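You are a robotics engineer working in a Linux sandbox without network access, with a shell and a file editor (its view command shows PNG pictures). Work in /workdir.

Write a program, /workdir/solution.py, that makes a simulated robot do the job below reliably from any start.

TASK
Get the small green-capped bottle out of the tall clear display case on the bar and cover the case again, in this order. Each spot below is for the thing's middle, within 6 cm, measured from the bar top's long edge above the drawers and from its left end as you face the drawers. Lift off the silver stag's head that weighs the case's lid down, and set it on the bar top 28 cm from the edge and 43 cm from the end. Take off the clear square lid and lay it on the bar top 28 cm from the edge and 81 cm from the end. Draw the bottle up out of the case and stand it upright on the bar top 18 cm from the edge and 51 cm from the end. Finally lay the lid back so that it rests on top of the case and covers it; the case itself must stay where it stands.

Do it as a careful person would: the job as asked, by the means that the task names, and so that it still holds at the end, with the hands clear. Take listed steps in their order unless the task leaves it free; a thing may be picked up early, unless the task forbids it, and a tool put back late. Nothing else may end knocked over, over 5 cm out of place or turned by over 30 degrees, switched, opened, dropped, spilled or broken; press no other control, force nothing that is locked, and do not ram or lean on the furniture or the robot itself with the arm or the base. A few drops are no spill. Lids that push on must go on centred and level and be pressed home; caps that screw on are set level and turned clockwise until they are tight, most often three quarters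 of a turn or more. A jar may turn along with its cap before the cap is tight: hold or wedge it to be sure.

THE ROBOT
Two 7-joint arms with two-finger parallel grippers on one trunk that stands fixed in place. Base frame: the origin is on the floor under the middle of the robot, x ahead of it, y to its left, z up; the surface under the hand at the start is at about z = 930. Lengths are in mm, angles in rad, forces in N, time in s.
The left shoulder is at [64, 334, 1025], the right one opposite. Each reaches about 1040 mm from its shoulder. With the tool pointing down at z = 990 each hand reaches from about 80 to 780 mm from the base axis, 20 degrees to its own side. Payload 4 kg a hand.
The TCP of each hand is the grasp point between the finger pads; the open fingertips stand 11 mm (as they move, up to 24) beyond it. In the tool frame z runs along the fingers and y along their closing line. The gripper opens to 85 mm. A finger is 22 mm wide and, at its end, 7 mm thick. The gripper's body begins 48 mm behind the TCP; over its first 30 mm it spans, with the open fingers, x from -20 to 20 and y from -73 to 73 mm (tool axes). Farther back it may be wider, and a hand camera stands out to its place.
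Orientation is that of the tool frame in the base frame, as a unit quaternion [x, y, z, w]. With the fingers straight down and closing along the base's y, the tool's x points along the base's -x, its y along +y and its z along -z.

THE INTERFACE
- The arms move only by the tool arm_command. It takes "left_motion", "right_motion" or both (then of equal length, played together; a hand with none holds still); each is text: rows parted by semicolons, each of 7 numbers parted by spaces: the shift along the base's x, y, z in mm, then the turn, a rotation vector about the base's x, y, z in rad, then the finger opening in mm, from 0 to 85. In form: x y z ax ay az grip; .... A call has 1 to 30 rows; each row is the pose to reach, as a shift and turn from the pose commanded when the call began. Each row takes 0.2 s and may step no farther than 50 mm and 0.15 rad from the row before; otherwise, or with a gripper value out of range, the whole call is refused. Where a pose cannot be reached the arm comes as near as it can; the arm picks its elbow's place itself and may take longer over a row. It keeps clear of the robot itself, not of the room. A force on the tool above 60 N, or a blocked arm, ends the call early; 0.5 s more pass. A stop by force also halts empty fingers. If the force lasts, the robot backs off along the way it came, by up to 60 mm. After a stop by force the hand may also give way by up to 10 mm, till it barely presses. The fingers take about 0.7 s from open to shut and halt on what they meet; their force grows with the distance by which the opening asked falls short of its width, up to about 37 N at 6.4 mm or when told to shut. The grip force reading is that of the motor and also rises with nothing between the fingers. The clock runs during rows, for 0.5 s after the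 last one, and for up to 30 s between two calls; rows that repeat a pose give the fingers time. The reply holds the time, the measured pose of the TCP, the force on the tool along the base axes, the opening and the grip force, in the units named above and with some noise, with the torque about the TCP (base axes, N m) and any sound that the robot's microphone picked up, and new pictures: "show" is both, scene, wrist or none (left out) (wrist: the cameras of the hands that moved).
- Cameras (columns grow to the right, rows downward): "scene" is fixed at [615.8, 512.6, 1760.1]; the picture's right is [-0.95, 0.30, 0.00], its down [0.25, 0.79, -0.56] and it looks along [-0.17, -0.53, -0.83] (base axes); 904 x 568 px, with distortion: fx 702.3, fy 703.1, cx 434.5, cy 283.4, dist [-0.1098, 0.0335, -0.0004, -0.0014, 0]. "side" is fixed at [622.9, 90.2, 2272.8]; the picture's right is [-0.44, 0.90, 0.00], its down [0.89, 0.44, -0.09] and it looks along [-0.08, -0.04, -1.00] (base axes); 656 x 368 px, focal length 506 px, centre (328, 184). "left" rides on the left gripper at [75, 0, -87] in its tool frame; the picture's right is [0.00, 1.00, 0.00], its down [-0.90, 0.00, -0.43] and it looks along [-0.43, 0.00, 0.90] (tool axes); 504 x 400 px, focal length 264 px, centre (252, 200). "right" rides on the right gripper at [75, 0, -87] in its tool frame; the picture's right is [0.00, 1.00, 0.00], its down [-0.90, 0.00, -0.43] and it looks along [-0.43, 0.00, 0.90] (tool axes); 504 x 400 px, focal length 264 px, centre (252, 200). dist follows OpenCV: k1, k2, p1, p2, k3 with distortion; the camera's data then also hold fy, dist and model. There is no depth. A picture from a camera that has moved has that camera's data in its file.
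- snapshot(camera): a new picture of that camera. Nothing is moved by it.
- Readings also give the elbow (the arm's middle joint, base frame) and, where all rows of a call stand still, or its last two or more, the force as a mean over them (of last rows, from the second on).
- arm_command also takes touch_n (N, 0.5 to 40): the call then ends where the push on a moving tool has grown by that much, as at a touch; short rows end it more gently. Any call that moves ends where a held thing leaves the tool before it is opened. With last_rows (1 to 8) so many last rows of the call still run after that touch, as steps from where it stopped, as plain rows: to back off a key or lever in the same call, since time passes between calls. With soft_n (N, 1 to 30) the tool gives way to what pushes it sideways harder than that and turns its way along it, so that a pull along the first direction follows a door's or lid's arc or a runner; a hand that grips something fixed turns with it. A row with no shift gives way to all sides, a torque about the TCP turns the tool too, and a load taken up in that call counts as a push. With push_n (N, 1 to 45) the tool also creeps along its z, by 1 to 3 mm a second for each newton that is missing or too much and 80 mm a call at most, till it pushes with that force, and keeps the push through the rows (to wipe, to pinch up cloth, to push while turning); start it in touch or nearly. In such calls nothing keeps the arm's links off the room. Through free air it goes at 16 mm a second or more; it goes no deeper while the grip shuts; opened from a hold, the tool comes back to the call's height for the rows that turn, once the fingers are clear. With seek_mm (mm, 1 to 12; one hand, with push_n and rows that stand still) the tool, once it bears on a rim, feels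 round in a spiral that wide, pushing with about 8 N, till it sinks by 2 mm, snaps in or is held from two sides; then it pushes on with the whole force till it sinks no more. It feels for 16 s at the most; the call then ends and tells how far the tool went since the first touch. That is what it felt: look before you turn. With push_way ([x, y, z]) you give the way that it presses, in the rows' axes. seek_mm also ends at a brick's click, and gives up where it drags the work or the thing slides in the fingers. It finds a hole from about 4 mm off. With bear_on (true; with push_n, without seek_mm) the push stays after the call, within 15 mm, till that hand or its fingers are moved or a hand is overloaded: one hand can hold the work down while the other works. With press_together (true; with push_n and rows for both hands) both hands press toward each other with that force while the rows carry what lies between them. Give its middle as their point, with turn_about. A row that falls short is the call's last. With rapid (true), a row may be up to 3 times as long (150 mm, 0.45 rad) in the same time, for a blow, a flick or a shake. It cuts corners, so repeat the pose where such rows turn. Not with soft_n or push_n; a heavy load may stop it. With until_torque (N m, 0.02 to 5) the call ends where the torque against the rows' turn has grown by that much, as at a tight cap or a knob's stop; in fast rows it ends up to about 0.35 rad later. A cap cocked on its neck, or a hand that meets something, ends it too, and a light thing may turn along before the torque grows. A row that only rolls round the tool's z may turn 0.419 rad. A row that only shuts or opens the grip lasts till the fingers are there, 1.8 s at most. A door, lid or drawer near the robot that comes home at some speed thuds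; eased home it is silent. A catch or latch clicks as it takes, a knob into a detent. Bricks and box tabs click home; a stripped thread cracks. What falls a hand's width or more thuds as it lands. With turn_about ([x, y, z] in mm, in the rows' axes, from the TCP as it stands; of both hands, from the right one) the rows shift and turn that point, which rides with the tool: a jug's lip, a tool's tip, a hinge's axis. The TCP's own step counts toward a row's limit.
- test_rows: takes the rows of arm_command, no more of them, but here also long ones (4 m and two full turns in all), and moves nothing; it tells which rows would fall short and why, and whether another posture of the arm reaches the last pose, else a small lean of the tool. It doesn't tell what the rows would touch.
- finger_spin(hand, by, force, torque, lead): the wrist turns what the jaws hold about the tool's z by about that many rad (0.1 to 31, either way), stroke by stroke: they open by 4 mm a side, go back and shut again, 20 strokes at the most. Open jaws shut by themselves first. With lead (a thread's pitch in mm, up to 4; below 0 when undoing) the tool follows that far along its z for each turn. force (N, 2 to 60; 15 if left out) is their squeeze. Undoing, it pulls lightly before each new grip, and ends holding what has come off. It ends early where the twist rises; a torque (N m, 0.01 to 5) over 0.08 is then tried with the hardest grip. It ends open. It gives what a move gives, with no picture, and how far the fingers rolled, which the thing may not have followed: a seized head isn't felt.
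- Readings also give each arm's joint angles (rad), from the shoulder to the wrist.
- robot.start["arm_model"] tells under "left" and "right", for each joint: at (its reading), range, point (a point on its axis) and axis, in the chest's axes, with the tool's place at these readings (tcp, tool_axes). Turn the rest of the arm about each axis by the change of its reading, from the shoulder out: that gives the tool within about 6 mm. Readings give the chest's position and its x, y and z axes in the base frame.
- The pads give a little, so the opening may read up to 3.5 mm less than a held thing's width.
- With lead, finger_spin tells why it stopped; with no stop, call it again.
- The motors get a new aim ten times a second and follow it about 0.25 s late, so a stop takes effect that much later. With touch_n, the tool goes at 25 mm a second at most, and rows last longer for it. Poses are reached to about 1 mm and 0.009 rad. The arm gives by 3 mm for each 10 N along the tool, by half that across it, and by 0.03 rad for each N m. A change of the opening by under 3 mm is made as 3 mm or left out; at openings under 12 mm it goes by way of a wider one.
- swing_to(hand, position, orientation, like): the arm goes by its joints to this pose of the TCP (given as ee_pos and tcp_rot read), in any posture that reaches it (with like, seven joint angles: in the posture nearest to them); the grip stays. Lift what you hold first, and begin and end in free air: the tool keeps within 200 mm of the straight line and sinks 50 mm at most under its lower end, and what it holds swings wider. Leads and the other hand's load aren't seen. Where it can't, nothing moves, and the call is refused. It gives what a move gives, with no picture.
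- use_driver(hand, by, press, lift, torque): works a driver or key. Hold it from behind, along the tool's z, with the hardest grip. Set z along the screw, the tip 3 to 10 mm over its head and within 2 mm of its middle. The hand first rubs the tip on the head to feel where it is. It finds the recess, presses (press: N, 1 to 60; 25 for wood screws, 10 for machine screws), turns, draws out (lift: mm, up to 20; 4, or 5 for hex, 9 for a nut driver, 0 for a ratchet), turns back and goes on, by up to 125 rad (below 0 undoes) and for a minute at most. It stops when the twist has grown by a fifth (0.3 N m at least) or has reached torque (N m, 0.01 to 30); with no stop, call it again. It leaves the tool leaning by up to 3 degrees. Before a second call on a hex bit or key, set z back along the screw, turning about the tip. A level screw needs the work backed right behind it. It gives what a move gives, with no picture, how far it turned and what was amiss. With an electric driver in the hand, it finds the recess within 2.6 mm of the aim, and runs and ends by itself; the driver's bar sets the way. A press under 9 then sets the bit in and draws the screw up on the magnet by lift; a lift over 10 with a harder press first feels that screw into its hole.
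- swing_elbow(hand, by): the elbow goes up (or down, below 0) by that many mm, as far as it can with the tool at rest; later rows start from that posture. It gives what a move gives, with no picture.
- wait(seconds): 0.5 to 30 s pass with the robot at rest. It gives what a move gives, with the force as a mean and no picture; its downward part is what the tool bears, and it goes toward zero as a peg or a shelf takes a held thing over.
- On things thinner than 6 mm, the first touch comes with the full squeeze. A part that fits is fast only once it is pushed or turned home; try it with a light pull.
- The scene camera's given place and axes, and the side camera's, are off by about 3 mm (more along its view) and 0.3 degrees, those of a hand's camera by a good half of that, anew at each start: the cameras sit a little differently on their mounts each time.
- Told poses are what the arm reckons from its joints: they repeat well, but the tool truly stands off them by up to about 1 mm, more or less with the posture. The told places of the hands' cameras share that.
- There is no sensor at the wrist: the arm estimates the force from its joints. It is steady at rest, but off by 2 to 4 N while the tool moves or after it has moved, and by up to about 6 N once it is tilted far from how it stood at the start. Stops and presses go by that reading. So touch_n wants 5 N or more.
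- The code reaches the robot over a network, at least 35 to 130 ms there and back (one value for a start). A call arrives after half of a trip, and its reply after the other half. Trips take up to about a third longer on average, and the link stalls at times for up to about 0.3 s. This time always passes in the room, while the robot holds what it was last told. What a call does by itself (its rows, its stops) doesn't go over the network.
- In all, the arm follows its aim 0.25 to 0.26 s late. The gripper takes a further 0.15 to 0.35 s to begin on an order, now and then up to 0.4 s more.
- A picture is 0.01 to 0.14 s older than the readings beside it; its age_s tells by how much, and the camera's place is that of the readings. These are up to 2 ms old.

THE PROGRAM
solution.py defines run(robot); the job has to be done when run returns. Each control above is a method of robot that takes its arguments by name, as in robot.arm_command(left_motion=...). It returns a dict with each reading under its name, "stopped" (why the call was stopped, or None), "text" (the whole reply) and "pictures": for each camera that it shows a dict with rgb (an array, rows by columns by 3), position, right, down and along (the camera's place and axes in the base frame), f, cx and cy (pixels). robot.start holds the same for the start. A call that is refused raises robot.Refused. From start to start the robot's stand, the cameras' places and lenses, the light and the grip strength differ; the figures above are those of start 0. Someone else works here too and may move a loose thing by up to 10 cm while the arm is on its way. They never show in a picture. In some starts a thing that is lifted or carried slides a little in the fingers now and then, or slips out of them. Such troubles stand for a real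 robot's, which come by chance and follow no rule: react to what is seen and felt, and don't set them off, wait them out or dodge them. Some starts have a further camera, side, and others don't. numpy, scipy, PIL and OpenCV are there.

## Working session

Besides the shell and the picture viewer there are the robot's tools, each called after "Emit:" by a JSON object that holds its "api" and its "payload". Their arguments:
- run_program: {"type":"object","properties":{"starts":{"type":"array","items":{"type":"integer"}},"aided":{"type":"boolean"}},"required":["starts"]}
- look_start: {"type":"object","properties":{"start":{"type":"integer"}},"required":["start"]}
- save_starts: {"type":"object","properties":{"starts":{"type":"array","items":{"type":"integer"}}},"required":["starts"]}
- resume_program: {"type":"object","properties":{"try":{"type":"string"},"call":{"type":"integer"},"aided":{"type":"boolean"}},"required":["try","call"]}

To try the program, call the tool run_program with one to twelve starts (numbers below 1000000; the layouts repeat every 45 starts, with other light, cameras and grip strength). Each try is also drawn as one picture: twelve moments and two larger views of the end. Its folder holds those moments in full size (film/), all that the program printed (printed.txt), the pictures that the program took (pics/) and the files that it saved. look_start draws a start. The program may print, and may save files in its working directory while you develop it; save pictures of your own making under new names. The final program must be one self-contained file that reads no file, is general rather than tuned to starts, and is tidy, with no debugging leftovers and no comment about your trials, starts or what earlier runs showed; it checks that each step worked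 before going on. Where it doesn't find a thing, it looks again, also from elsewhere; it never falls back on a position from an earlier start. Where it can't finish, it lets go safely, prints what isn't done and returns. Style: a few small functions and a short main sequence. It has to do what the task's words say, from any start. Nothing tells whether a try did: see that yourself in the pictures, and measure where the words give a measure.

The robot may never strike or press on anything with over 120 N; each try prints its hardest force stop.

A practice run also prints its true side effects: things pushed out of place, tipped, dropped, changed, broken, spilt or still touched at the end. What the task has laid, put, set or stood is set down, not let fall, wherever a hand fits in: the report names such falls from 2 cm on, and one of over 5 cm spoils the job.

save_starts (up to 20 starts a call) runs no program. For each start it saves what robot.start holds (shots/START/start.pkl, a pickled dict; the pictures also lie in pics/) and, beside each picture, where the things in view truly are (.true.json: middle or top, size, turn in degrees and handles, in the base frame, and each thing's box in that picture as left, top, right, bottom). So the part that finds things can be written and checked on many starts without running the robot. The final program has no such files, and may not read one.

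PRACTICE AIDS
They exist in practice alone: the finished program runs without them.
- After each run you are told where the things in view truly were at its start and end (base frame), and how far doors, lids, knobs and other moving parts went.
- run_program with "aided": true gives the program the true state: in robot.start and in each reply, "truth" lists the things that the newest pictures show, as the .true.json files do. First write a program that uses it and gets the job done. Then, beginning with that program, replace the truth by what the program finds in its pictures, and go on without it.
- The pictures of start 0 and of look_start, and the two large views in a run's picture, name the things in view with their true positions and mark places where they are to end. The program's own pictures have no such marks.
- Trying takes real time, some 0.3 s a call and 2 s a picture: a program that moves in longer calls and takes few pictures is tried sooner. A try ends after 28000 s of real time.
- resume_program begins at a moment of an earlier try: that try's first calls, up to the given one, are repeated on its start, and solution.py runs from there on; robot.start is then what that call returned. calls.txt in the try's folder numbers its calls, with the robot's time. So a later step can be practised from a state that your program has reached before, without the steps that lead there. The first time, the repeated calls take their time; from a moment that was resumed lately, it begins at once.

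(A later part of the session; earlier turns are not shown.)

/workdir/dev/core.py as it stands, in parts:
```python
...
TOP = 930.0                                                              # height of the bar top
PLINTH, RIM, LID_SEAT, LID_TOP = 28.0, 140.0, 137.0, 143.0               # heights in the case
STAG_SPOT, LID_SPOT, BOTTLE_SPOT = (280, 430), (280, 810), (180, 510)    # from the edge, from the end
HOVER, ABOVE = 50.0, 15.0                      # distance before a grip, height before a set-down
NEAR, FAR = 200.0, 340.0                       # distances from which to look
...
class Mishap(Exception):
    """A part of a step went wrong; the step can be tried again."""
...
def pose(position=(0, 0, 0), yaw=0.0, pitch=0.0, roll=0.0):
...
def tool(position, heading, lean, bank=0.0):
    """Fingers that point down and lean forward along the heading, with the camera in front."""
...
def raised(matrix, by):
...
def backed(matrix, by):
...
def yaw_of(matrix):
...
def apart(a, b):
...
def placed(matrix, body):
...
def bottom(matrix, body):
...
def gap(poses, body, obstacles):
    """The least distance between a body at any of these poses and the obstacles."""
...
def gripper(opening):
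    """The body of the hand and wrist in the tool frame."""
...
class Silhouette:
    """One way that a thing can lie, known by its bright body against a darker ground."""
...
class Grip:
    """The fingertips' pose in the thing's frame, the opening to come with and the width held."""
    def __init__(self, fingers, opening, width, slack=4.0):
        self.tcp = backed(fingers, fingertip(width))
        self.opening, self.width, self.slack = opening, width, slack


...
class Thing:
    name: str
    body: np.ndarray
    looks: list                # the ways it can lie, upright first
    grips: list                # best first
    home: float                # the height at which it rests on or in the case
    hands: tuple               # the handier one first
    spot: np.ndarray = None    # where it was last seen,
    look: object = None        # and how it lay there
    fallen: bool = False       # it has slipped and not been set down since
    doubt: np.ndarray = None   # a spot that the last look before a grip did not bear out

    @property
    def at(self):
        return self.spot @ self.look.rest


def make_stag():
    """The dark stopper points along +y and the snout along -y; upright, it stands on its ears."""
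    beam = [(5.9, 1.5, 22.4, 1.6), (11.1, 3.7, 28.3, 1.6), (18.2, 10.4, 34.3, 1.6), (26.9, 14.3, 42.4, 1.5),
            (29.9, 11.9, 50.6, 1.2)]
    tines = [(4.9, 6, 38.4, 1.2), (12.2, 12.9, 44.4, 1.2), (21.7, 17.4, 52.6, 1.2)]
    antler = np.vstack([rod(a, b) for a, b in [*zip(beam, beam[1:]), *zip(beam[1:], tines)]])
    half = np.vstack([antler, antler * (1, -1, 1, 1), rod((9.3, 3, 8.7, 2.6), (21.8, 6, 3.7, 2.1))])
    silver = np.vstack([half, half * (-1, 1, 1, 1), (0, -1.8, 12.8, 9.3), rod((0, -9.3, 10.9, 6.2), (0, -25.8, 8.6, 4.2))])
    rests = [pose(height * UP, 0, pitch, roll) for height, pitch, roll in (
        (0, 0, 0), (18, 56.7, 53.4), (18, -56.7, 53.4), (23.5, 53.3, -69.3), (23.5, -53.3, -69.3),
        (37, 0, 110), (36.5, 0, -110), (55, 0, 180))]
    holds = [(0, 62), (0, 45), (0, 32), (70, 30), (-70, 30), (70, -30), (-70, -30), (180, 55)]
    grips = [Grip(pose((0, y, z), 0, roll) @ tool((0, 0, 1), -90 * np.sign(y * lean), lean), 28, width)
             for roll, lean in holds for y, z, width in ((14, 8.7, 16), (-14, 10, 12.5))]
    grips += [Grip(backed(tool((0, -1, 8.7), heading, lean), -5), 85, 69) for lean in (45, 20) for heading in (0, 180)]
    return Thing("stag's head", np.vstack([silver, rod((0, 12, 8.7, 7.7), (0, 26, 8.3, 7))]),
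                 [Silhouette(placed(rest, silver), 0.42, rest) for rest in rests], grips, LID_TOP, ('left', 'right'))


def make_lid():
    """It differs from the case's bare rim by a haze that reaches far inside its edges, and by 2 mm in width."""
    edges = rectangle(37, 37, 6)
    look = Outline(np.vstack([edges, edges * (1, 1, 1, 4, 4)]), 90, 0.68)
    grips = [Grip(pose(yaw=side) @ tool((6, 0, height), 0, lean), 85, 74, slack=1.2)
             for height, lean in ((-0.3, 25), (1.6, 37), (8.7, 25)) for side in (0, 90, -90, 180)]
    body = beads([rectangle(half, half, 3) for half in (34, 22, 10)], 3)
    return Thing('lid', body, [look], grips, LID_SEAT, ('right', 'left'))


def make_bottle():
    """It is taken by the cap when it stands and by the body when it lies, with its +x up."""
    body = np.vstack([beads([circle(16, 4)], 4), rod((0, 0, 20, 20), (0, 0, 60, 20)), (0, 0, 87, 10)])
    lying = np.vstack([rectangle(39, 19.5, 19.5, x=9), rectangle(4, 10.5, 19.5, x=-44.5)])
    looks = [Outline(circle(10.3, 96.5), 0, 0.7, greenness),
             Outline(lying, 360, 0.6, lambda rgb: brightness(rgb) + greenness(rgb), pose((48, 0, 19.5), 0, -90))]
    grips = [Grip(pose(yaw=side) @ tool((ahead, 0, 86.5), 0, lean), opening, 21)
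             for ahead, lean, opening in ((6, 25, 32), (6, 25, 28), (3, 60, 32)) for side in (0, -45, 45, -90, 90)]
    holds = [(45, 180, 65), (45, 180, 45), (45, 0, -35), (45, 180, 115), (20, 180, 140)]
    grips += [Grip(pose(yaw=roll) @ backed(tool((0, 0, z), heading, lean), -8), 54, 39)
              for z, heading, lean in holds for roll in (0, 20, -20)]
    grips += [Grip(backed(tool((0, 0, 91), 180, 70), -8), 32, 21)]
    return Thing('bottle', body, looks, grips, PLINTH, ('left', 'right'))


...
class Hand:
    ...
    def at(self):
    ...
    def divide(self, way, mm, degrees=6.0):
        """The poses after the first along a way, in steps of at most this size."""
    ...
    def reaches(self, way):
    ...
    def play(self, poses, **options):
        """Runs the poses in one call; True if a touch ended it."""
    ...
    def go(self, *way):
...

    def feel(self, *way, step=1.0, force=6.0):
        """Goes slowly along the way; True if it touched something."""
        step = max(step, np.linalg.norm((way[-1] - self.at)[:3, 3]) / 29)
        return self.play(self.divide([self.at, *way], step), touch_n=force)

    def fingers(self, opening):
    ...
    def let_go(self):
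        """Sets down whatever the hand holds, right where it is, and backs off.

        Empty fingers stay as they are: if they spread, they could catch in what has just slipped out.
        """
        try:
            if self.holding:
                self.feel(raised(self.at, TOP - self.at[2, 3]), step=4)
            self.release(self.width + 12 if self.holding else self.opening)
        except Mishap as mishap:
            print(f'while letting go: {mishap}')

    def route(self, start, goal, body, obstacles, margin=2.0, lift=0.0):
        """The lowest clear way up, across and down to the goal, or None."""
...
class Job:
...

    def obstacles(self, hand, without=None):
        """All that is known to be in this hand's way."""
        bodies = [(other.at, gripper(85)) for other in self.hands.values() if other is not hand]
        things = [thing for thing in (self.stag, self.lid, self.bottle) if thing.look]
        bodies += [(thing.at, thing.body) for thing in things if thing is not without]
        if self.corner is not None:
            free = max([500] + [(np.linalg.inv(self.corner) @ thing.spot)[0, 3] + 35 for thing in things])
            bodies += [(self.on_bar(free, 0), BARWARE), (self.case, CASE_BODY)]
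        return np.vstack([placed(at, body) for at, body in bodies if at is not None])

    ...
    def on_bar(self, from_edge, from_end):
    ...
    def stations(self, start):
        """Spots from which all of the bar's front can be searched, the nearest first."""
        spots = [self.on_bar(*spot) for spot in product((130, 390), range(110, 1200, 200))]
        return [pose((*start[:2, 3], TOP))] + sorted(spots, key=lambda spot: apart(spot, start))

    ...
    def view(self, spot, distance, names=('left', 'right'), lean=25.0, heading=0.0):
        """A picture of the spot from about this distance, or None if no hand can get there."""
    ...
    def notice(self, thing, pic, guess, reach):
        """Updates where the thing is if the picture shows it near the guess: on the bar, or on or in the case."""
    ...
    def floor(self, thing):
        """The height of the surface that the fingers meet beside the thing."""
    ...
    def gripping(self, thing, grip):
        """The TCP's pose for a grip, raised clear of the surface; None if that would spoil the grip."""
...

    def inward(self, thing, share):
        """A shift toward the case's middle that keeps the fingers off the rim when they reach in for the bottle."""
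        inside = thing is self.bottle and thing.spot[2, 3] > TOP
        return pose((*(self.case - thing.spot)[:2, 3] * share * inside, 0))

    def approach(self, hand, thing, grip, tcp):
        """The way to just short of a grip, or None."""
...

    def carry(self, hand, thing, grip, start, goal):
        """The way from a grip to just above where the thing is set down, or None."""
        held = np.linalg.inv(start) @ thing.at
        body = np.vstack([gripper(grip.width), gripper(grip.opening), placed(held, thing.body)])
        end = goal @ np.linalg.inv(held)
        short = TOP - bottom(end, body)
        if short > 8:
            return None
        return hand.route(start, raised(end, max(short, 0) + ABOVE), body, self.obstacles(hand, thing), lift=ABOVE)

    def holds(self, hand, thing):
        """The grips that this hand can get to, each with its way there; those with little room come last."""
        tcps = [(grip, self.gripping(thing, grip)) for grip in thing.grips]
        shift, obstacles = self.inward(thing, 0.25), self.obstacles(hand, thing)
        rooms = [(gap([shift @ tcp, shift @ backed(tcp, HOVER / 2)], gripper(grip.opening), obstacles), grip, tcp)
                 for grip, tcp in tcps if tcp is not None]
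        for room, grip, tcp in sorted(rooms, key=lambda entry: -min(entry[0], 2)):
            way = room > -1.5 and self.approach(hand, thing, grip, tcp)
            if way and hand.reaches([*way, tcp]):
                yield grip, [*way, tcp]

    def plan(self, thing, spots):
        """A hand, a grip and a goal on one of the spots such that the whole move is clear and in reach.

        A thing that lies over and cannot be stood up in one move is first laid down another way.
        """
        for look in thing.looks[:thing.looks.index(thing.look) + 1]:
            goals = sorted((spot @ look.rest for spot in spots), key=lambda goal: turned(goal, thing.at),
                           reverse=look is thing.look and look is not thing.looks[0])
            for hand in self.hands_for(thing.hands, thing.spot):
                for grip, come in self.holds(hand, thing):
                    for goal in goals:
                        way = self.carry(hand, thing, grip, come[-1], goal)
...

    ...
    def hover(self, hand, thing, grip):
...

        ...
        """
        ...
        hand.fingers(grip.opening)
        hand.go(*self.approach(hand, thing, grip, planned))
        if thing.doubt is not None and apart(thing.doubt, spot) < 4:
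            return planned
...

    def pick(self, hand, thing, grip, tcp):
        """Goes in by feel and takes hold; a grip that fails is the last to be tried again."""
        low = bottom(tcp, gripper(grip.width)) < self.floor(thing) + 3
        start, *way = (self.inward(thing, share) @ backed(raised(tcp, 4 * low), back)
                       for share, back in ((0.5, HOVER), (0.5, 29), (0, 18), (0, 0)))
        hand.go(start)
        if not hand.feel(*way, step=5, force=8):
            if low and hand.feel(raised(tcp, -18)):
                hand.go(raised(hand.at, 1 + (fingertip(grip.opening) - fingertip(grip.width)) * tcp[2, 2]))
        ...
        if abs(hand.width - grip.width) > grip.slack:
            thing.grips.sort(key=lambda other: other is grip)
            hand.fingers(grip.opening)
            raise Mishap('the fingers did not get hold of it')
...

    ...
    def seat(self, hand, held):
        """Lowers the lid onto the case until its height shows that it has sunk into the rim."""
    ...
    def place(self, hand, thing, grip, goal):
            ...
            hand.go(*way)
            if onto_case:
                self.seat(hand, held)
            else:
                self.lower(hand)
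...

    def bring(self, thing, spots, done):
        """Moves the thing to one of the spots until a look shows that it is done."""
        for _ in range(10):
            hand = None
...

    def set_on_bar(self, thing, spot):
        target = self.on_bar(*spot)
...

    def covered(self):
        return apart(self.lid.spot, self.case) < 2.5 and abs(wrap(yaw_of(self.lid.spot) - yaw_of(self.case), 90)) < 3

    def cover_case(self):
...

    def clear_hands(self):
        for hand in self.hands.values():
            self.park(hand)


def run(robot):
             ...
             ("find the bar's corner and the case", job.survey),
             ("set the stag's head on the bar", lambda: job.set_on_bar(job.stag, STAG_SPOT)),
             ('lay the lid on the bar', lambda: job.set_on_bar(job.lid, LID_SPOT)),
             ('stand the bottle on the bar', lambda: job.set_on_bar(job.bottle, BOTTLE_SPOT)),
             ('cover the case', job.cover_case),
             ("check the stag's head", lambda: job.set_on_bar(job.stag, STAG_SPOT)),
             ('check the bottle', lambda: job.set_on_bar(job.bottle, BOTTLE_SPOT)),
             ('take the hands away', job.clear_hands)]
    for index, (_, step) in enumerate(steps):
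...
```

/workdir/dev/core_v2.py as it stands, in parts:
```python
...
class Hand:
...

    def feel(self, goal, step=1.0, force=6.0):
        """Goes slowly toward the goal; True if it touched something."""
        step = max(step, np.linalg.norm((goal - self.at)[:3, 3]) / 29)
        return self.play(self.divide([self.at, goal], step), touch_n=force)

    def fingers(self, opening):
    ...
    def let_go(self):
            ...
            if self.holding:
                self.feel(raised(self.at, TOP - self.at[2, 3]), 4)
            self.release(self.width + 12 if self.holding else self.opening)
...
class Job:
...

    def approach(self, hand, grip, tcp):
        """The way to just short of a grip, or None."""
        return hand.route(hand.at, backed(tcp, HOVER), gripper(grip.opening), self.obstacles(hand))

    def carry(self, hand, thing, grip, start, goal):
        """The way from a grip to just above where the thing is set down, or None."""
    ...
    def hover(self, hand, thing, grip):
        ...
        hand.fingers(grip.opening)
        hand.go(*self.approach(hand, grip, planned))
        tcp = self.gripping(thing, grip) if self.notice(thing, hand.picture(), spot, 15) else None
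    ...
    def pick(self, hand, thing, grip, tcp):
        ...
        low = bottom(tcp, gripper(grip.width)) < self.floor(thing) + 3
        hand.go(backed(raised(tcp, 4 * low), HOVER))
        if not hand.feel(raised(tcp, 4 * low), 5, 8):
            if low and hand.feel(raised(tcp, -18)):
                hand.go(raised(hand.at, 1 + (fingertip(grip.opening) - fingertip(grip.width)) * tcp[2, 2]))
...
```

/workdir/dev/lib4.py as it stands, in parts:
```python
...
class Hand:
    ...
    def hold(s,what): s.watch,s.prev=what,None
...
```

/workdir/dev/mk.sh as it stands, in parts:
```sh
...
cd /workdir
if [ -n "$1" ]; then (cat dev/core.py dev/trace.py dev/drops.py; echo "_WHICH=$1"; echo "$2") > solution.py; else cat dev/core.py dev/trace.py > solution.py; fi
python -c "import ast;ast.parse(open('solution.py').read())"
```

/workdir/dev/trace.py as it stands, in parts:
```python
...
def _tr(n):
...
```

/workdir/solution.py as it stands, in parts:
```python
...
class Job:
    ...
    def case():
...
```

```bash
cd /workdir && python - <<'EOF'
p='dev/core.py'; s=open(p).read()
def rep(a,b):
    global s
    assert s.count(a)==1,(s.count(a),a)
    s=s.replace(a,b)
rep('''        self.opening, self.width, self.slack = opening, width, slack
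''','''        self.opening, self.width, self.slack, self.failures = opening, width, slack, 0
''')
rep("holds = [(0, 62), (0, 45), (0, 32),","holds = [(0, 45), (0, 62), (0, 32),")
rep('''    grips = [Grip(pose(yaw=side) @ tool((ahead, 0, 86.5), 0, lean), opening, 21)
             for ahead, lean, opening in ((6, 25, 32), (6, 25, 28), (3, 60, 32)) for side in (0, -45, 45, -90, 90)]
''','''    grips = [Grip(pose(yaw=side) @ tool((ahead, 0, 86.5), 0, lean), opening, 21)
             for ahead, lean in ((6, 25), (-4, 15), (9, 10), (3, 60))
             for side in (0, -45, 45, -90, 90) for opening in (30, 26)]
''')
rep('''    def obstacles(self, hand, without=None):''','''    def obstacles(self, hand, without=None):''')
a=s.index("    def inward(self, thing, share):"); b=s.index("    def carry(self")
s=s[:a]+'''    def approach(self, hand, grip, tcp):
        """The way to just short of a grip, or None."""
        return hand.route(hand.at, backed(tcp, HOVER), gripper(grip.opening), self.obstacles(hand))

'''+s[b:]
rep('''        short = TOP - bottom(end, body)
        if short > 8:
''','''        if thing is self.bottle and apart(goal, self.case) < 20:
            return [raised(start, 3), raised(end, 3)]
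        short = TOP - bottom(end, body)
        if short > 8:
''')
a=s.index("    def holds(self"); b=s.index("    def plan(self")
s=s[:a]+'''    def holds(self, hand, thing):
        """The grips that this hand can get to, each with its way there; tight and failed ones come last."""
        obstacles = self.obstacles(hand)
        obstacles = obstacles[obstacles[:, 2] > self.floor(thing)]
        tcps = [(grip, self.gripping(thing, grip)) for grip in thing.grips]
        rooms = [(gap([tcp, backed(tcp, HOVER / 2)], gripper(grip.opening), obstacles), grip, tcp)
                 for grip, tcp in tcps if tcp is not None]
        for room, grip, tcp in sorted(rooms, key=lambda entry: 5 * entry[1].failures - min(entry[0], 4)):
            way = room > -1.5 and self.approach(hand, grip, tcp)
            if way and hand.reaches([*way, tcp]):
                yield grip, [*way, tcp]

'''+s[b:]
rep("hand.go(*self.approach(hand, thing, grip, planned))","hand.go(*self.approach(hand, grip, planned))")
rep('''        start, *way = (self.inward(thing, share) @ backed(raised(tcp, 4 * low), back)
                       for share, back in ((0.5, HOVER), (0.5, 29), (0, 18), (0, 0)))
        hand.go(start)
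        if not hand.feel(*way, step=5, force=8):
''','''        hand.go(backed(raised(tcp, 4 * low), HOVER))
        if not hand.feel(raised(tcp, 4 * low), 5, 8):
''')
rep('''    def feel(self, *way, step=1.0, force=6.0):
        """Goes slowly along the way; True if it touched something."""
        step = max(step, np.linalg.norm((way[-1] - self.at)[:3, 3]) / 29)
        return self.play(self.divide([self.at, *way], step), touch_n=force)
''','''    def feel(self, goal, step=1.0, force=6.0):
        """Goes slowly toward the goal; True if it touched something."""
        step = max(step, np.linalg.norm((goal - self.at)[:3, 3]) / 29)
        return self.play(self.divide([self.at, goal], step), touch_n=force)
''')
rep("self.feel(raised(self.at, TOP - self.at[2, 3]), step=4)","self.feel(raised(self.at, TOP - self.at[2, 3]), 4)")
rep('''        """Goes in by feel and takes hold; a grip that fails is the last to be tried again."""''','''        """Goes in by feel and takes hold."""''')
rep("            thing.grips.sort(key=lambda other: other is grip)\n","            grip.failures += 1\n")
rep('''            if onto_case:
                self.seat(hand, held)
''','''            if onto_case and thing is self.lid:
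                self.seat(hand, held)
''')
rep("product((130, 390), range(110, 1200, 200))","product((130, 390), range(200, 1001, 200))")
rep('''        bodies = [(other.at, gripper(85)) for other in self.hands.values() if other is not hand]
        things = [thing for thing in (self.stag, self.lid, self.bottle) if thing.look]
''','''        things = [thing for thing in (self.stag, self.lid, self.bottle) if thing.look]
        bodies = [(other.at, gripper(85)) for other in self.hands.values() if other is not hand]
''')
a=s.index("    def set_on_bar(self"); b=s.index("    def covered(self")
s=s[:a]+'''    def stands(self, thing):
        return thing.look is thing.looks[0] and apart(thing.spot, self.on_bar(*thing.target)) < 30

    def spots_for(self, thing):
        """Its place on the bar, turned any way; a bottle close to the case's wall goes to the case's middle first."""
        if thing is self.bottle and thing.spot[2, 3] > TOP and apart(thing.spot, self.case) > 4:
            return [raised(self.case, PLINTH)]
        return [pose(self.on_bar(*thing.target)[:3, 3], yaw_of(thing.spot) + turn) for turn in range(0, 360, 45)]

    def set_on_bar(self, thing):
        self.bring(thing, lambda: self.spots_for(thing), lambda: self.stands(thing))

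'''+s[b:]
rep('''    def clear_hands(self):
''','''    def review(self):
        """Looks over the things on the bar from well above, and puts back what has been moved meanwhile."""
        for _ in range(4):
            pic = self.view(self.on_bar(*np.add(STAG_SPOT, BOTTLE_SPOT) / 2), FAR)
            astray = [thing for thing in (self.stag, self.bottle)
                      if not (self.notice(thing, pic, thing.spot, 20) and self.stands(thing))]
            if not astray:
                return
            for thing in astray:
                self.set_on_bar(thing)
            self.cover_case()

    def clear_hands(self):
''')
rep('''    home: float                # the height at which it rests on or in the case
''','''    home: float                # the height at which it rests on or in the case
    target: tuple              # its place on the bar
''')
rep('''[Silhouette(placed(rest, silver), 0.42, rest) for rest in rests], grips, LID_TOP, ('left', 'right'))''',
    '''[Silhouette(placed(rest, silver), 0.42, rest) for rest in rests], grips, LID_TOP, STAG_SPOT)''')
rep("grips, LID_SEAT, ('right', 'left'))","grips, LID_SEAT, LID_SPOT, ('right', 'left'))")
rep("grips, PLINTH, ('left', 'right'))","grips, PLINTH, BOTTLE_SPOT)")
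a=s.index("    name: str\n"); b=s.index("    @property\n    def at(self):\n        return self.spot")
s=s[:a]+'''    name: str
    body: np.ndarray
    looks: list                         # the ways it can lie, upright first
    grips: list                         # best first
    home: float                         # the height at which it rests on or in the case
    target: tuple                       # its place on the bar
    hands: tuple = ('left', 'right')    # the handier one first
    spot: np.ndarray = None             # where it was last seen,
    look: object = None                 # and how it lay there
    doubt: np.ndarray = None            # a spot that the last look before a grip did not bear out
    fallen: bool = False                # it has slipped and not been set down since

'''+s[b:]
rep('''lambda: job.set_on_bar(job.stag, STAG_SPOT)),
             ('lay the lid on the bar', lambda: job.set_on_bar(job.lid, LID_SPOT)),
             ('stand the bottle on the bar', lambda: job.set_on_bar(job.bottle, BOTTLE_SPOT)),
             ('cover the case', job.cover_case),
             ("check the stag's head", lambda: job.set_on_bar(job.stag, STAG_SPOT)),
             ('check the bottle', lambda: job.set_on_bar(job.bottle, BOTTLE_SPOT)),
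''','''lambda: job.set_on_bar(job.stag)),
             ('lay the lid on the bar', lambda: job.set_on_bar(job.lid)),
             ('stand the bottle on the bar', lambda: job.set_on_bar(job.bottle)),
             ('cover the case', job.cover_case),
             ('check that all is still in place', job.review),
''')
open(p,'w').write(s)
EOF
sed -n '/def obstacles/,/def travel/p' dev/core.py
cat > dev/offc.py <<'EOF'

_OFF=[]
_place=Job.place
def _off_place(self,hand,thing,grip,goal):
    if thing is self.bottle and _OFF and apart(goal,self.case)>20 and thing.spot[2,3]>TOP:
        d=np.array(_OFF.pop(0),float); up=raised(hand.at,36)
        hand.go(up,pose((*(self.case[:2,3]+d-thing.spot[:2,3]),0))@up); hand.holding=None; hand.fingers(28); thing.fallen=True
        raise Mishap('DEV OFFSET %s case %s'%(d,_tr('case')))
    return _place(self,hand,thing,grip,goal)
Job.place=_off_place
def _setup(robot):
    rnd=_random.Random(int(abs(robot.start['left_ee_pos'][1]*10)))
    _OFF.extend(rnd.sample([(12,12),(12,-12),(-12,12),(-12,-12),(0,12),(0,-12),(12,6),(12,-6),(-12,6),(-12,-6),(6,12),(6,-12),(-6,12),(-6,-12)],5))
EOF
(sed 's/for _ in range(10):/for _ in range(20):/' dev/core.py; cat dev/trace.py dev/offc.py) > solution.py
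```

```text
    def obstacles(self, hand, without=None):
        """All that is known to be in this hand's way."""
        things = [thing for thing in (self.stag, self.lid, self.bottle) if thing.look]
        bodies = [(other.at, gripper(85)) for other in self.hands.values() if other is not hand]
        bodies += [(thing.at, thing.body) for thing in things if thing is not without]
        if self.corner is not None:
            free = max([500] + [(np.linalg.inv(self.corner) @ thing.spot)[0, 3] + 35 for thing in things])
            bodies += [(self.on_bar(free, 0), BARWARE), (self.case, CASE_BODY)]
        return np.vstack([placed(at, body) for at, body in bodies if at is not None])

    def travel(self, hand, *goals):
```

Emit:
{"api": "run_program", "payload": {"starts": [20,22,23,24], "aided": true}}

```text
start 20: the program ran to its end; ended at 360 s after 296 calls; force stops 0; side effects: none; picture: runs/030_start20/film.png
truly, at the start (base frame, mm): stag head pourer middle [652.0, 49.0, 1099.0], turned 0.0 degrees; bar top top [748.0, 50.0, 930.0], turned -90.0 degrees; display case lid middle [650.0, 50.0, 1070.0], turned 0.0 degrees; clear display case middle [650.0, 50.0, 1000.0], turned 0.0 degrees
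truly, at the end (base frame, mm): stag head pourer middle [650.0, 230.0, 956.0], turned 2.0 degrees; bar top top [748.0, 50.0, 930.0], turned -90.0 degrees; display case lid middle [648.0, -148.0, 933.0], turned 0.0 degrees; green-capped bottle middle [662.0, 62.0, 1004.0], turned -79.0 degrees; clear display case middle [651.0, 50.0, 1000.0], turned -1.0 degrees; green bottle cap middle [662.0, 62.0, 1051.0], turned -79.0 degrees
truly, parts that move: top left bar cupboard drawer slides from 0 (shut) to 455 (open) mm: 0 at the start, 0 to 0 on the way, 0 at the end; second left bar cupboard drawer slides from 0 (shut) to 455 (open) mm: 0 at the start, 0 to 0 on the way, 0 at the end; gift box lid turns from 0 (shut) to 170 (open) degrees: -0 at the start, -0 to -0 on the way, -0 at the end
bottle: DEV OFFSET [  0. -12.] case [ 650.   50. 1000.] y0 t0
  found bottle look 0 [ 649.   38. 1004.] y-90 t0
bottle: DEV OFFSET [ 6. 12.] case [ 650.   50. 1000.] y0 t0
  found bottle look 0 [ 656.   63. 1004.] y-92 t0
bottle: DEV OFFSET [-12.   6.] case [ 649.   50. 1000.] y0 t0
  found bottle look 0 [ 638.   57. 1004.] y-86 t0
bottle: DEV OFFSET [12. 12.] case [ 651.   50. 1000.] y-1 t0
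  found bottle look 0 [ 662.   62. 1004.] y-79 t0
bottle: no way to move it was found
  found bottle look 0 [ 662.   62. 1004.] y-79 t0
bottle: no way to move it was found
  found bottle look 0 [ 662.   62. 1004.] y-79 t0
bottle: no way to move it was found
  found bottle look 0 [ 662.   62. 1004.] y-79 t0
bottle: no way to move it was found
  found bottle look 0 [ 662.   62. 1004.] y-79 t0
bottle: no way to move it was found
  found bottle look 0 [ 662.   62. 1004.] y-79 t0
bottle: no way to move it was found
  found bottle look 0 [ 662.   62. 1004.] y-79 t0
bottle: no way to move it was found
  found bottle look 0 [ 662.   62. 1004.] y-79 t0
bottle: no way to move it was found
  found bottle look 0 [ 662.   62. 1004.] y-79 t0
bottle: no way to move it was found
  found bottle look 0 [ 662.   62. 1004.] y-79 t0
bottle: no way to move it was found
  found bottle look 0 [ 662.   62. 1004.] y-79 t0
bottle: no way to move it was found
  found bottle look 0 [ 662.   62. 1004.] y-79 t0
bottle: no way to move it was found
  found bottle look 0 [ 662.   62. 1004.] y-79 t0
bottle: no way to move it was found
Stopped: the bottle could not be put in its place. Not done: stand the bottle on the bar; cover the case; check that all is still in place; take the hands away
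t=360 calls 296 tests 117 pics 37

start 22: the program ran to its end; ended at 404 s after 324 calls; force stops 0; side effects: none; picture: runs/030_start22/film.png
truly, at the start (base frame, mm): stag head pourer middle [602.0, -51.0, 1099.0], turned 0.0 degrees; bar top top [697.0, -50.0, 930.0], turned -90.0 degrees; display case lid middle [600.0, -50.0, 1070.0], turned 0.0 degrees; clear display case middle [600.0, -50.0, 1000.0], turned 0.0 degrees
truly, at the end (base frame, mm): stag head pourer middle [605.0, 130.0, 956.0], turned 2.0 degrees; bar top top [697.0, -50.0, 930.0], turned -90.0 degrees; display case lid middle [600.0, -34.0, 1070.0], turned -2.0 degrees; green-capped bottle middle [503.0, 52.0, 976.0], turned -105.0 degrees; clear display case middle [599.0, -35.0, 1000.0], turned -1.0 degrees; green bottle cap middle [503.0, 52.0, 1023.0], turned -105.0 degrees
truly, parts that move: right bar cupboard drawer slides from 0 (shut) to 455 (open) mm: 0 at the start, 0 to 0 on the way, 0 at the end; top left bar cupboard drawer slides from 0 (shut) to 455 (open) mm: 0 at the start, 0 to 0 on the way, 0 at the end; second left bar cupboard drawer slides from 0 (shut) to 455 (open) mm: 0 at the start, 0 to 0 on the way, 0 at the end; gift box lid turns from 0 (shut) to 170 (open) degrees: -0 at the start, -0 to -0 on the way, -0 at the end
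bottle: DEV OFFSET [-12.   6.] case [ 600.  -42. 1000.] y-2 t0
  found bottle look 0 [ 588.  -39. 1004.] y-95 t0
bottle: DEV OFFSET [-12.  12.] case [ 599.  -39. 1000.] y-4 t0
  found bottle look 0 [ 587.  -31. 1004.] y-97 t0
bottle: DEV OFFSET [ 6. 12.] case [ 599.  -37. 1000.] y-3 t0
  found bottle look 0 [ 603.  -27. 1004.] y-100 t0
bottle: DEV OFFSET [ 12. -12.] case [ 600.  -35. 1000.] y-1 t0
  found bottle look 0 [ 613.  -34. 1004.] y-108 t0
bottle: DEV OFFSET [-12.  -6.] case [ 599.  -35. 1000.] y-1 t0
  found bottle look 0 [ 587.  -44. 1004.] y-109 t0
t=404 calls 324 tests 86 pics 45

start 23: the program ran to its end; ended at 415 s after 318 calls; force stops 0; side effects: none; picture: runs/030_start23/film.png
truly, at the start (base frame, mm): stag head pourer middle [552.0, -1.0, 1099.0], turned 0.0 degrees; bar top top [647.0, 0.0, 930.0], turned -90.0 degrees; display case lid middle [550.0, 0.0, 1070.0], turned 0.0 degrees; clear display case middle [550.0, 0.0, 1000.0], turned 0.0 degrees
truly, at the end (base frame, mm): stag head pourer middle [553.0, 184.0, 956.0], turned -1.0 degrees; bar top top [647.0, 0.0, 930.0], turned -90.0 degrees; display case lid middle [551.0, 5.0, 1070.0], turned 3.0 degrees; green-capped bottle middle [454.0, 103.0, 976.0], turned -58.0 degrees; clear display case middle [551.0, 4.0, 1000.0], turned 3.0 degrees; green bottle cap middle [454.0, 103.0, 1023.0], turned -58.0 degrees; hip flask cap middle [772.0, -443.0, 1022.0], turned -102.0 degrees; round hip flask middle [772.0, -443.0, 977.0], turned -102.0 degrees
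truly, parts that move: gift box lid turns from 0 (shut) to 170 (open) degrees: -0 at the start, -0 to -0 on the way, -0 at the end
bottle: DEV OFFSET [ 0. 12.] case [ 550.    0. 1000.] y0 t0
  found bottle look 0 [ 550.   13. 1004.] y-90 t0
bottle: DEV OFFSET [ 12. -12.] case [ 553.   -1. 1000.] y2 t0
  found bottle look 0 [ 559.  -11. 1004.] y-73 t0
bottle: DEV OFFSET [12.  6.] case [ 555.    0. 1000.] y0 t0
  found bottle look 0 [ 567.    7. 1004.] y-73 t0
bottle: DEV OFFSET [ 6. 12.] case [ 550.    1. 1000.] y2 t0
  found bottle look 0 [ 554.   14. 1004.] y-61 t0
bottle: DEV OFFSET [12. 12.] case [ 551.    4. 1000.] y3 t0
  found bottle look 0 [ 561.   17. 1004.] y-58 t0
lid: the fingers did not get hold of it
t=415 calls 318 tests 81 pics 43

start 24: the program ran to its end; ended at 485 s after 567 calls; force stops 5, the hardest at 71 N; side effects: dash bottle tipped; display case tipped; display case was pushed out of place; picture: runs/030_start24/film.png
truly, at the start (base frame, mm): stag head pourer middle [652.0, -1.0, 1099.0], turned 0.0 degrees; bar top top [747.0, 0.0, 930.0], turned -90.0 degrees; display case lid middle [650.0, 0.0, 1070.0], turned 0.0 degrees; clear display case middle [650.0, 0.0, 1000.0], turned 0.0 degrees
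truly, at the end (base frame, mm): stag head pourer middle [651.0, 186.0, 956.0], turned 21.0 degrees; bar top top [747.0, 0.0, 930.0], turned -90.0 degrees; display case lid middle [649.0, -199.0, 933.0], turned -1.0 degrees; clear display case middle [748.0, 194.0, 966.0], turned 105.0 degrees; green bottle cap middle [784.0, 155.0, 952.0], turned 37.0 degrees; footed glass middle [968.0, 348.0, 988.0], turned -90.0 degrees; ice cube middle [931.0, 62.0, 1035.0], turned -52.0 degrees; mixing glass middle [931.0, 63.0, 1005.0], turned -90.0 degrees; small white dish middle [1039.0, 415.0, 940.0], turned -90.0 degrees; lemon peel middle [1038.0, 422.0, 947.0]; soda water bottle middle [950.0, 567.0, 1069.0], turned -90.0 degrees; atomiser button middle [1018.0, 493.0, 1043.0], slid to -0.0 (shut 0.0, open 4.0); atomiser cap middle [1018.0, 493.0, 1041.0], turned -90.0 degrees; absinthe atomiser middle [1018.0, 493.0, 982.0], turned -90.0 degrees; soda bottle cap middle [950.0, 567.0, 1200.0], turned -90.0 degrees
truly, parts that move: top left bar cupboard drawer slides from 0 (shut) to 455 (open) mm: 0 at the start, 0 to 0 on the way, 0 at the end; second left bar cupboard drawer slides from 0 (shut) to 455 (open) mm: 0 at the start, 0 to 0 on the way, 0 at the end; atomiser button slides from 0 (shut) to 4 (open) mm: -0 at the start, -0 to -0 on the way, -0 at the end; gift box lid turns from 0 (shut) to 170 (open) degrees: -0 at the start, -0 to -0 on the way, -0 at the end
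stag's head: it slipped out of the fingers
  found stag's head look 0 [ 653.   -7. 1099.] y3 t1
bottle: DEV OFFSET [-12.   6.] case [ 650.    0. 1000.] y0 t0
  found bottle look 0 [ 637.    5. 1004.] y-91 t0
bottle: the arm fell short
bottle: the arm fell short
bottle: it is not where it was
bottle: it is not where it was
bottle: it is not where it was
bottle: stopped in row 1 (left hand): the force on the tool passed its limit at 71 N (the readings are from after the stop); the commanded pose is now the measured one
bottle: it is not where it was
bottle: stopped in row 1 (left hand): the force on the tool passed its limit at 66 N (the readings are from after the stop); the commanded pose is now the measured one
bottle: the fingers did not get hold of it
bottle: stopped in row 1 (left hand): the force on the tool passed its limit at 64 N (the readings are from after the stop); the commanded pose is now the measured one
bottle: the fingers did not get hold of it
bottle: it is not where it was
bottle: stopped in row 1 (left hand): the force on the tool passed its limit at 68 N (the readings are from after the stop); the commanded pose is now the measured one
bottle: the fingers did not get hold of it
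while letting go: the arm fell short
bottle: stopped in row 1 (left hand): the force on the tool passed its limit at 68 N (the readings are from after the stop); the commanded pose is now the measured one
bottle: it is not where it was
bottle: it is not where it was
bottle: it is not where it was
Stopped: the bottle could not be put in its place. Not done: stand the bottle on the bar; cover the case; check that all is still in place; take the hands away
t=485 calls 567 tests 332 pics 50
```

```bash
cd /workdir && grep -v " pic \|match n" runs/030_start24/log.txt | cut -c1-260 | sed -n '/DEV OFFSET/,$p' | sed -n 1,48p
```

```text
(no output)
```

```bash
cd /workdir && grep -v " pic " runs/030_start22/log.txt | cut -c1-200 | sed -n '/plan lid/,/DEV OFFSET/p' | grep -v "test:" | sed -n 1,70p; python - <<'EOF'
import pickle
D=pickle.load(open('/workdir/runs/030_start22/data.pkl','rb'))
for i,e in enumerate(D[:18]): print(i,e['label'],e['t'],e['truth']['clear display case']['centre'] if 'clear display case' in e['truth'] else '')
EOF
```

```text
  77.1 plan lid
  77.1   -> right grip 0 [ 599.8  -48.9 1081.     0.4   25.     0. ] to [ 603.7 -250.8  944.     0.4   25.     0. ] goal tilt 0
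  77.1 hover lid
  78.9    r [ 579.5  -49.5 1125.7] f [-0.1  0.   0.3] w 85.2 gf 0.0  | [ 600.  -50. 1070.] y0 t0
  78.9      match n48 r30 z930 rest z0 -> 0.82 [600.1 -48.9] y0.1 (0.0s)
  78.9      match n96 r35 z1067 rest z0 -> 0.87 [600.7 -49.6] y0.1 (0.1s)
  78.9   notice lid True [ 600.7  -49.6 1067. ] y0.1 look 0 | true [ 600.  -50. 1070.] y0 t0
  78.9 pick lid
  80.0    r [ 578.1  -49.3 1126.9] f [ 0.6 -0.4  0.1] w 85.2 gf 0.0  | [ 600.  -50. 1070.] y0 t0
  82.7    r [ 600.7  -49.4 1081.1] f [-0.8 -0.3  0.3] w 85.2 gf 0.0  | [ 600.  -50. 1070.] y0 t0
  84.3    r [ 600.8  -50.  1080.5] f [-0.5 -0.2  0.1] w 77.2 gf 0.0  | [ 600.  -50. 1070.] y0 t0
  86.1    r [ 600.7  -50.  1080.8] f [-0.5 -0.2  0.2] w 74.1 gf 32.9  | [ 600.  -50. 1070.] y0 t0
  86.1 place lid
  90.2    r [ 604.2 -250.5  964.1] f [-1.9  0.  -0.3] w 74.1 gf 32.4  | [ 604. -251.  953.] y0 t0
  94.4    r [ 604.1 -251.4  949.2] f [-1.4 -0.6  0.3] w 74.1 gf 32.6 stopped in row 18 (right hand): the force on the tool change | [ 603. -252.  938.] y0 t0
  96.0    r [ 604.1 -251.4  949.2] f [-0.9 -0.2 -0.6] w 84.9 gf 0.1  | [ 603. -251.  933.] y0 t0
  96.9    r [ 582.6 -251.1  994.1] f [ 0.  -1.2 -2. ] w 84.9 gf 0.1  | [ 603. -251.  933.] y0 t0
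  96.9 find lid
  98.2    r [ 575.4 -251.5 1025.2] f [-0.2 -0.7 -1. ] w 84.9 gf 0.1  
  98.2      match n96 r40 z930 rest z0 -> 0.93 [ 603.4 -250.3] y-0.2 (0.1s)
  98.2   notice lid True [ 603.4 -250.3  930. ] y-0.2 look 0 | true [ 603. -251.  933.] y0 t0
  98.2 find bottle
 101.3    r [ 399.8 -339.9 1189.8] f [-0.5  0.1 -0.8] w 84.9 gf 0.0  
 104.9    l [ 570.9  -52.8 1143.4] f [ 2.4  2.3 -1.5] w 85.2 gf 0.0  
 104.9      match n48 r30 z930 rest z0 -> 0.99 [600.9 -52.5] y0.2 (0.0s)
 104.9      match n24 r35 z958 rest z0 -> 1.00 [601.7 -52.8] y0.2 (0.0s)
 104.9   notice bottle True [601.7 -52.8 958. ] y0.2 look 0 | true [ 600.  -50. 1004.] y-90 t0
 104.9 plan bottle
 104.9   -> left grip 0 [ 597.   -52.8 1067.5    0.2   25.     0. ] to [ 499.2   49.  1039.5    0.2   25.     0. ] goal tilt 0
 104.9 hover bottle
 107.5    l [ 571.   -52.7 1143.2] f [ 2.5  1.9 -2.1] w 30.1 gf 0.0  | [ 600.  -50. 1004.] y-90 t0
 108.7    l [ 577.   -52.5 1113.8] f [ 3.7  0.1 -1.9] w 30.1 gf 0.1  | [ 600.  -50. 1004.] y-90 t0
 108.7      match n48 r30 z930 rest z0 -> 0.90 [600.8 -54. ] y3.7 (0.0s)
 108.7      match n24 r35 z958 rest z0 -> 1.00 [601.6 -52.5] y3.7 (0.0s)
 108.7   notice bottle True [601.6 -52.5 958. ] y3.7 look 0 | true [ 600.  -50. 1004.] y-90 t0
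 108.7 pick bottle
 109.6    l [ 575.7  -54.2 1112.6] f [ 3.1  1.  -2.4] w 30.1 gf 0.0  | [ 600.  -50. 1004.] y-90 t0
 112.2    l [ 596.5  -52.7 1066.7] f [ 0.9  1.3 -0.8] w 30.1 gf 0.1  | [ 600.  -50. 1004.] y-90 t0
 113.6    l [ 596.7  -53.7 1066.9] f [ 0.8  2.8 -0.9] w 23.9 gf 0.1  | [ 600.  -51. 1005.] y-90 t1
 115.4    l [ 596.7  -53.7 1066.9] f [ 0.9  2.8 -0.9] w 21.1 gf 33.0  | [ 600.  -52. 1005.] y-90 t2
 116.6    l [ 583.5  -48.8 1103.5] f [ 2.4  1.6 -3.3] w 21.1 gf 32.6  | [ 587.  -47. 1042.] y-90 t2
 118.2    l [ 583.6  -48.9 1103. ] f [ 2.8  1.5 -2.7] w 27.9 gf 0.1  | [ 588.  -39. 1004.] y-95 t0
 119.2    l [ 562.5  -50.1 1148.4] f [ 3.3  1.1 -4.3] w 27.9 gf 0.0  | [ 588.  -39. 1004.] y-95 t0
 119.2 find bottle
 120.6    l [ 571.5  -53.9 1143.7] f [ 3.3  0.8 -4.2] w 27.9 gf 0.0  
 122.6    l [ 571.4  -54.  1143.4] f [ 3.4  1.  -4. ] w 85.2 gf 0.0  
 122.6      match n48 r30 z930 rest z0 -> 0.96 [600.8 -45.3] y-0.0 (0.0s)
 122.6      match n24 r35 z958 rest z0 -> 1.00 [589.6 -41.3] y-0.0 (0.0s)
 122.6   notice bottle True [589.6 -41.3 958. ] y-0.0 look 0 | true [ 588.  -39. 1004.] y-95 t0
 122.6 plan bottle
 122.6   -> left grip 1 [ 584.9  -41.3 1067.5   -0.    25.     0. ] to [ 596.1  -45.3 1067.5   -0.    25.     0. ] goal tilt 0
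 122.6 hover bottle
 125.0    l [ 571.4  -54.  1143.4] f [ 3.5  1.  -4. ] w 26.0 gf 0.1  | [ 588.  -39. 1004.] y-95 t0
 126.4    l [ 563.6  -41.1 1112.6] f [ 3.  -0.1 -3.9] w 26.0 gf 0.1  | [ 588.  -39. 1004.] y-95 t0
 126.4      match n48 r30 z930 rest z0 -> 0.89 [601.7 -44.5] y-0.2 (0.0s)
 126.4      match n24 r35 z958 rest z0 -> 1.00 [589.4 -41.1] y-0.2 (0.0s)
 126.4   notice bottle True [589.4 -41.1 958. ] y-0.2 look 0 | true [ 588.  -39. 1004.] y-95 t0
 126.4 pick bottle
 127.3    l [ 563.7  -41.1 1112.7] f [ 2.9 -0.3 -3.6] w 26.0 gf 0.1  | [ 588.  -39. 1004.] y-95 t0
 129.9    l [ 585.1  -41.2 1067.5] f [ 3.5  1.4 -2.1] w 26.0 gf 0.0  | [ 588.  -39. 1004.] y-95 t0
 131.1    l [ 584.9  -41.4 1067.7] f [ 3.5  1.6 -2. ] w 23.2 gf 0.0  | [ 588.  -39. 1005.] y-95 t1
 132.7    l [ 584.9  -41.4 1067.7] f [ 3.4  1.5 -2. ] w 21.1 gf 32.7  | [ 588.  -40. 1005.] y-95 t1
 132.7 place bottle
 133.8    l [ 596.7  -44.6 1070.8] f [ 2.8  3.1 -4.1] w 21.1 gf 33.2  | [ 600.  -43. 1008.] y-95 t2
 135.9    l [ 596.8  -44.8 1067.6] f [ 3.9  3.9 -2.1] w 21.1 gf 33.2 stopped in row 8 (left hand): the force on the tool changed  | [ 600.  -43. 1005.] y-95 t1
 137.3    l [ 596.8  -44.8 1067.5] f [ 3.9  4.  -2.5] w 26.0 gf 0.0  | [ 600.  -42. 1004.] y-95 t0
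 138.3    l [ 575.3  -45.8 1113. ] f [ 3.3  0.4 -3.9] w 26.0 gf 0.0  | [ 600.  -42. 1004.] y-95 t0
 138.3 find bottle
 139.6    l [ 572.2  -43.9 1143.2] f [ 4.3  1.4 -3.1] w 26.0 gf 0.1  
 141.5    l [ 572.3  -43.9 1142.8] f [ 4.2  1.2 -3.1] w 85.2 gf 0.0  
0 survey 18.6 [600.0, -50.0, 1000.0]
1 survey 20.9 [600.0, -50.0, 1000.0]
2 survey 25.4 [600.0, -50.0, 1000.0]
3 survey 28.7 [600.0, -50.0, 1000.0]
4 find stag's head 33.2 [600.0, -50.0, 1000.0]
5 hover stag's head 39.6 [600.0, -50.0, 1000.0]
6 find stag's head 69.7 [600.0, -50.0, 1000.0]
7 find lid 77.1 [600.0, -50.0, 1000.0]
8 hover lid 78.9 [600.0, -50.0, 1000.0]
9 find lid 98.2 [600.0, -50.0, 1000.0]
10 find bottle 104.9 [600.0, -50.0, 1000.0]
11 hover bottle 108.7 [600.0, -50.0, 1000.0]
12 find bottle 122.6 [600.0, -42.0, 1000.0]
13 hover bottle 126.4 [600.0, -42.0, 1000.0]
14 find bottle 141.5 [600.0, -42.0, 1000.0]
15 hover bottle 145.5 [600.0, -42.0, 1000.0]
16 find bottle 159.6 [599.0, -39.0, 1000.0]
17 hover bottle 165.0 [599.0, -39.0, 1000.0]
```

```bash
cd /workdir && grep -v " pic \|match n" runs/030_start24/log.txt | cut -c1-290 | sed -n '/pick bottle/,$p' | sed -n 6,48p
```

```text
 141.0    l [ 631.7    4.5 1103.8] f [ 2.2  0.5 -0.8] w 21.1 gf 33.1  | [ 638.    5. 1040.] y-90 t0
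 142.5    l [ 631.8    4.5 1103.9] f [2.2 0.5 0.2] w 28.1 gf 0.1  | [ 637.    5. 1004.] y-91 t0
 143.5    l [ 611.2    3.9 1148.5] f [ 1.7  1.3 -0.3] w 28.1 gf 0.1  | [ 637.    5. 1004.] y-91 t0
 143.5 find bottle
 144.7    l [ 619.7   -1.1 1144.6] f [ 0.1  0.3 -1.1] w 28.1 gf 0.0  
 146.8    l [ 619.5   -1.1 1143.9] f [ 1.1 -0.3  0.5] w 85.1 gf 0.0  
 146.8   notice bottle True [636.6   4.2 958. ] y1.7 look 0 | true [ 637.    5. 1004.] y-91 t0
 146.8 plan bottle
 146.8   -> left grip 23 [ 640.     1.  1069.5  -43.3   10.     0. ] to [ 653.2   -3.8 1069.5  -43.3   10.     0. ] goal tilt 0
 146.8 hover bottle
 149.1    l [ 619.5   -1.1 1143.9] f [1.2 0.  0.8] w 25.9 gf 0.0  | [ 637.    5. 1004.] y-91 t0
 151.9    l [ 633.9    7.5 1119. ] f [1.1 1.6 1.3] w 25.9 gf 0.0  | [ 637.    5. 1004.] y-91 t0
 151.9   notice bottle True [637.2   3.8 958. ] y2.6 look 0 | true [ 637.    5. 1004.] y-91 t0
 151.9 pick bottle
 152.8    l [ 633.6    6.6 1118.3] f [0.8 0.8 1. ] w 25.9 gf 0.1  | [ 637.    5. 1004.] y-91 t0
 155.4    l [ 640.7    0.2 1070. ] f [0.8 1.2 0.6] w 25.9 gf 0.0  | [ 637.    5. 1004.] y-91 t0
 156.6    l [ 640.7    0.2 1070. ] f [0.8 1.1 0.5] w 22.9 gf 0.0  | [ 637.    5. 1004.] y-91 t0
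 158.5    l [ 640.7    0.2 1070. ] f [0.8 1.2 0.5] w 20.7 gf 34.3  | [ 637.    4. 1005.] y-91 t1
 158.5 place bottle
 159.5    l [ 652.9   -4.4 1072.6] f [0.8 0.8 0.1] w 20.7 gf 33.6  | [ 649.    0. 1007.] y-92 t1
 161.6    l [ 653.3   -3.9 1069.8] f [1.2 1.1 1.9] w 20.7 gf 34.6 stopped in row 8 (left hand): the force on the tool changed  | [ 650.    0. 1005.] y-92 t0
 163.1    l [ 653.3   -4.  1069.8] f [1.5 0.9 1.4] w 25.9 gf 0.1  | [ 650.    0. 1004.] y-92 t0
 164.1    l [ 646.6    0.7 1119.1] f [1.8 0.8 0.1] w 25.9 gf 0.0  | [ 650.    0. 1004.] y-92 t0
 164.1 find bottle
 164.1    test: left hand would fall short: row 1 (row 1: joint 4 at its end (1 is at the shoulder); short by 25.0 mm and 0.0 rad; another posture of the arm reaches the last pose)
 164.1    test: left hand would fall short: row 1 (row 1: joint 4 at its end (1 is at the shoulder); short by 13.0 mm and 0.0 rad; another posture of the arm reaches the last pose)
 164.1    test: left hand would fall short: row 1, 2, 4, 5 (row 1: joint 4 at its end (1 is at the shoulder); short by 25.0 mm and 0.0 rad; no clear posture reaches the last pose from he
 164.1    test: left hand would fall short: row 1 (row 1: joint 4 at its end (1 is at the shoulder); short by 13.0 mm and 0.0 rad; no clear posture reaches the last pose from here; it do
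 164.1    test: left hand would fall short: row 1 (row 1: joint 4 at its end (1 is at the shoulder); short by 25.0 mm and 0.0 rad; another posture of the arm reaches the last pose)
 164.1    test: left hand would fall short: row 1 (row 1: joint 4 at its end (1 is at the shoulder); short by 13.0 mm and 0.0 rad; another posture of the arm reaches the last pose)
 164.1    test: left hand would fall short: row 1, 2 (row 1: joint 4 at its end (1 is at the shoulder); short by 95.0 mm and 0.0 rad; another posture of the arm reaches the last pose)
 164.1    test: left hand would fall short: row 1, 2 (row 1: joint 4 at its end (1 is at the shoulder); short by 82.0 mm and 0.0 rad; another posture of the arm reaches the last pose)
 164.1    test: left hand would fall short: row 1, 2, 3, 4, 5 (row 1: joint 4 at its end (1 is at the shoulder); short by 95.0 mm and 0.0 rad; no clear posture reaches the last pose from
 164.1    test: left hand would fall short: row 1, 2, 4, 5 (row 1: joint 4 at its end (1 is at the shoulder); short by 82.0 mm and 0.0 rad; no clear posture reaches the last pose from he
 164.1    test: left hand would fall short: row 1, 2 (row 1: joint 4 at its end (1 is at the shoulder); short by 95.0 mm and 0.0 rad; another posture of the arm reaches the last pose)
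 164.1    test: left hand would fall short: row 1 (row 1: joint 4 at its end (1 is at the shoulder); short by 82.0 mm and 0.0 rad; another posture of the arm reaches the last pose)
 164.1    test: left hand would fall short: row 1, 2 (row 1: joint 4 at its end (1 is at the shoulder); short by 71.0 mm and 0.0 rad; another posture of the arm reaches the last pose)
 164.1    test: left hand would fall short: row 1 (row 1: joint 4 at its end (1 is at the shoulder); short by 31.0 mm and 0.0 rad; another posture of the arm reaches the last pose)
 166.1    l [ 646.     2.2 1119.4] f [2.  1.2 1.5] w 25.9 gf 0.1  left hand out of reach, approached as far as the arm can: row 1 (row 1: joint 4 at its end (1 is at the shoulder); short 
 166.1 !! find bottle Mishap('the arm fell short')
 166.1 find bottle
 166.1    test: left hand would fall short: row 1 (row 1: joint 4 at its end (1 is at the shoulder); short by 21.0 mm and 0.0 rad; another posture of the arm reaches the last pose)
 166.1    test: left hand would fall short: row 1 (row 1: joint 4 at its end (1 is at the shoulder); short by 11.0 mm and 0.0 rad; another posture of the arm reaches the last pose)
```

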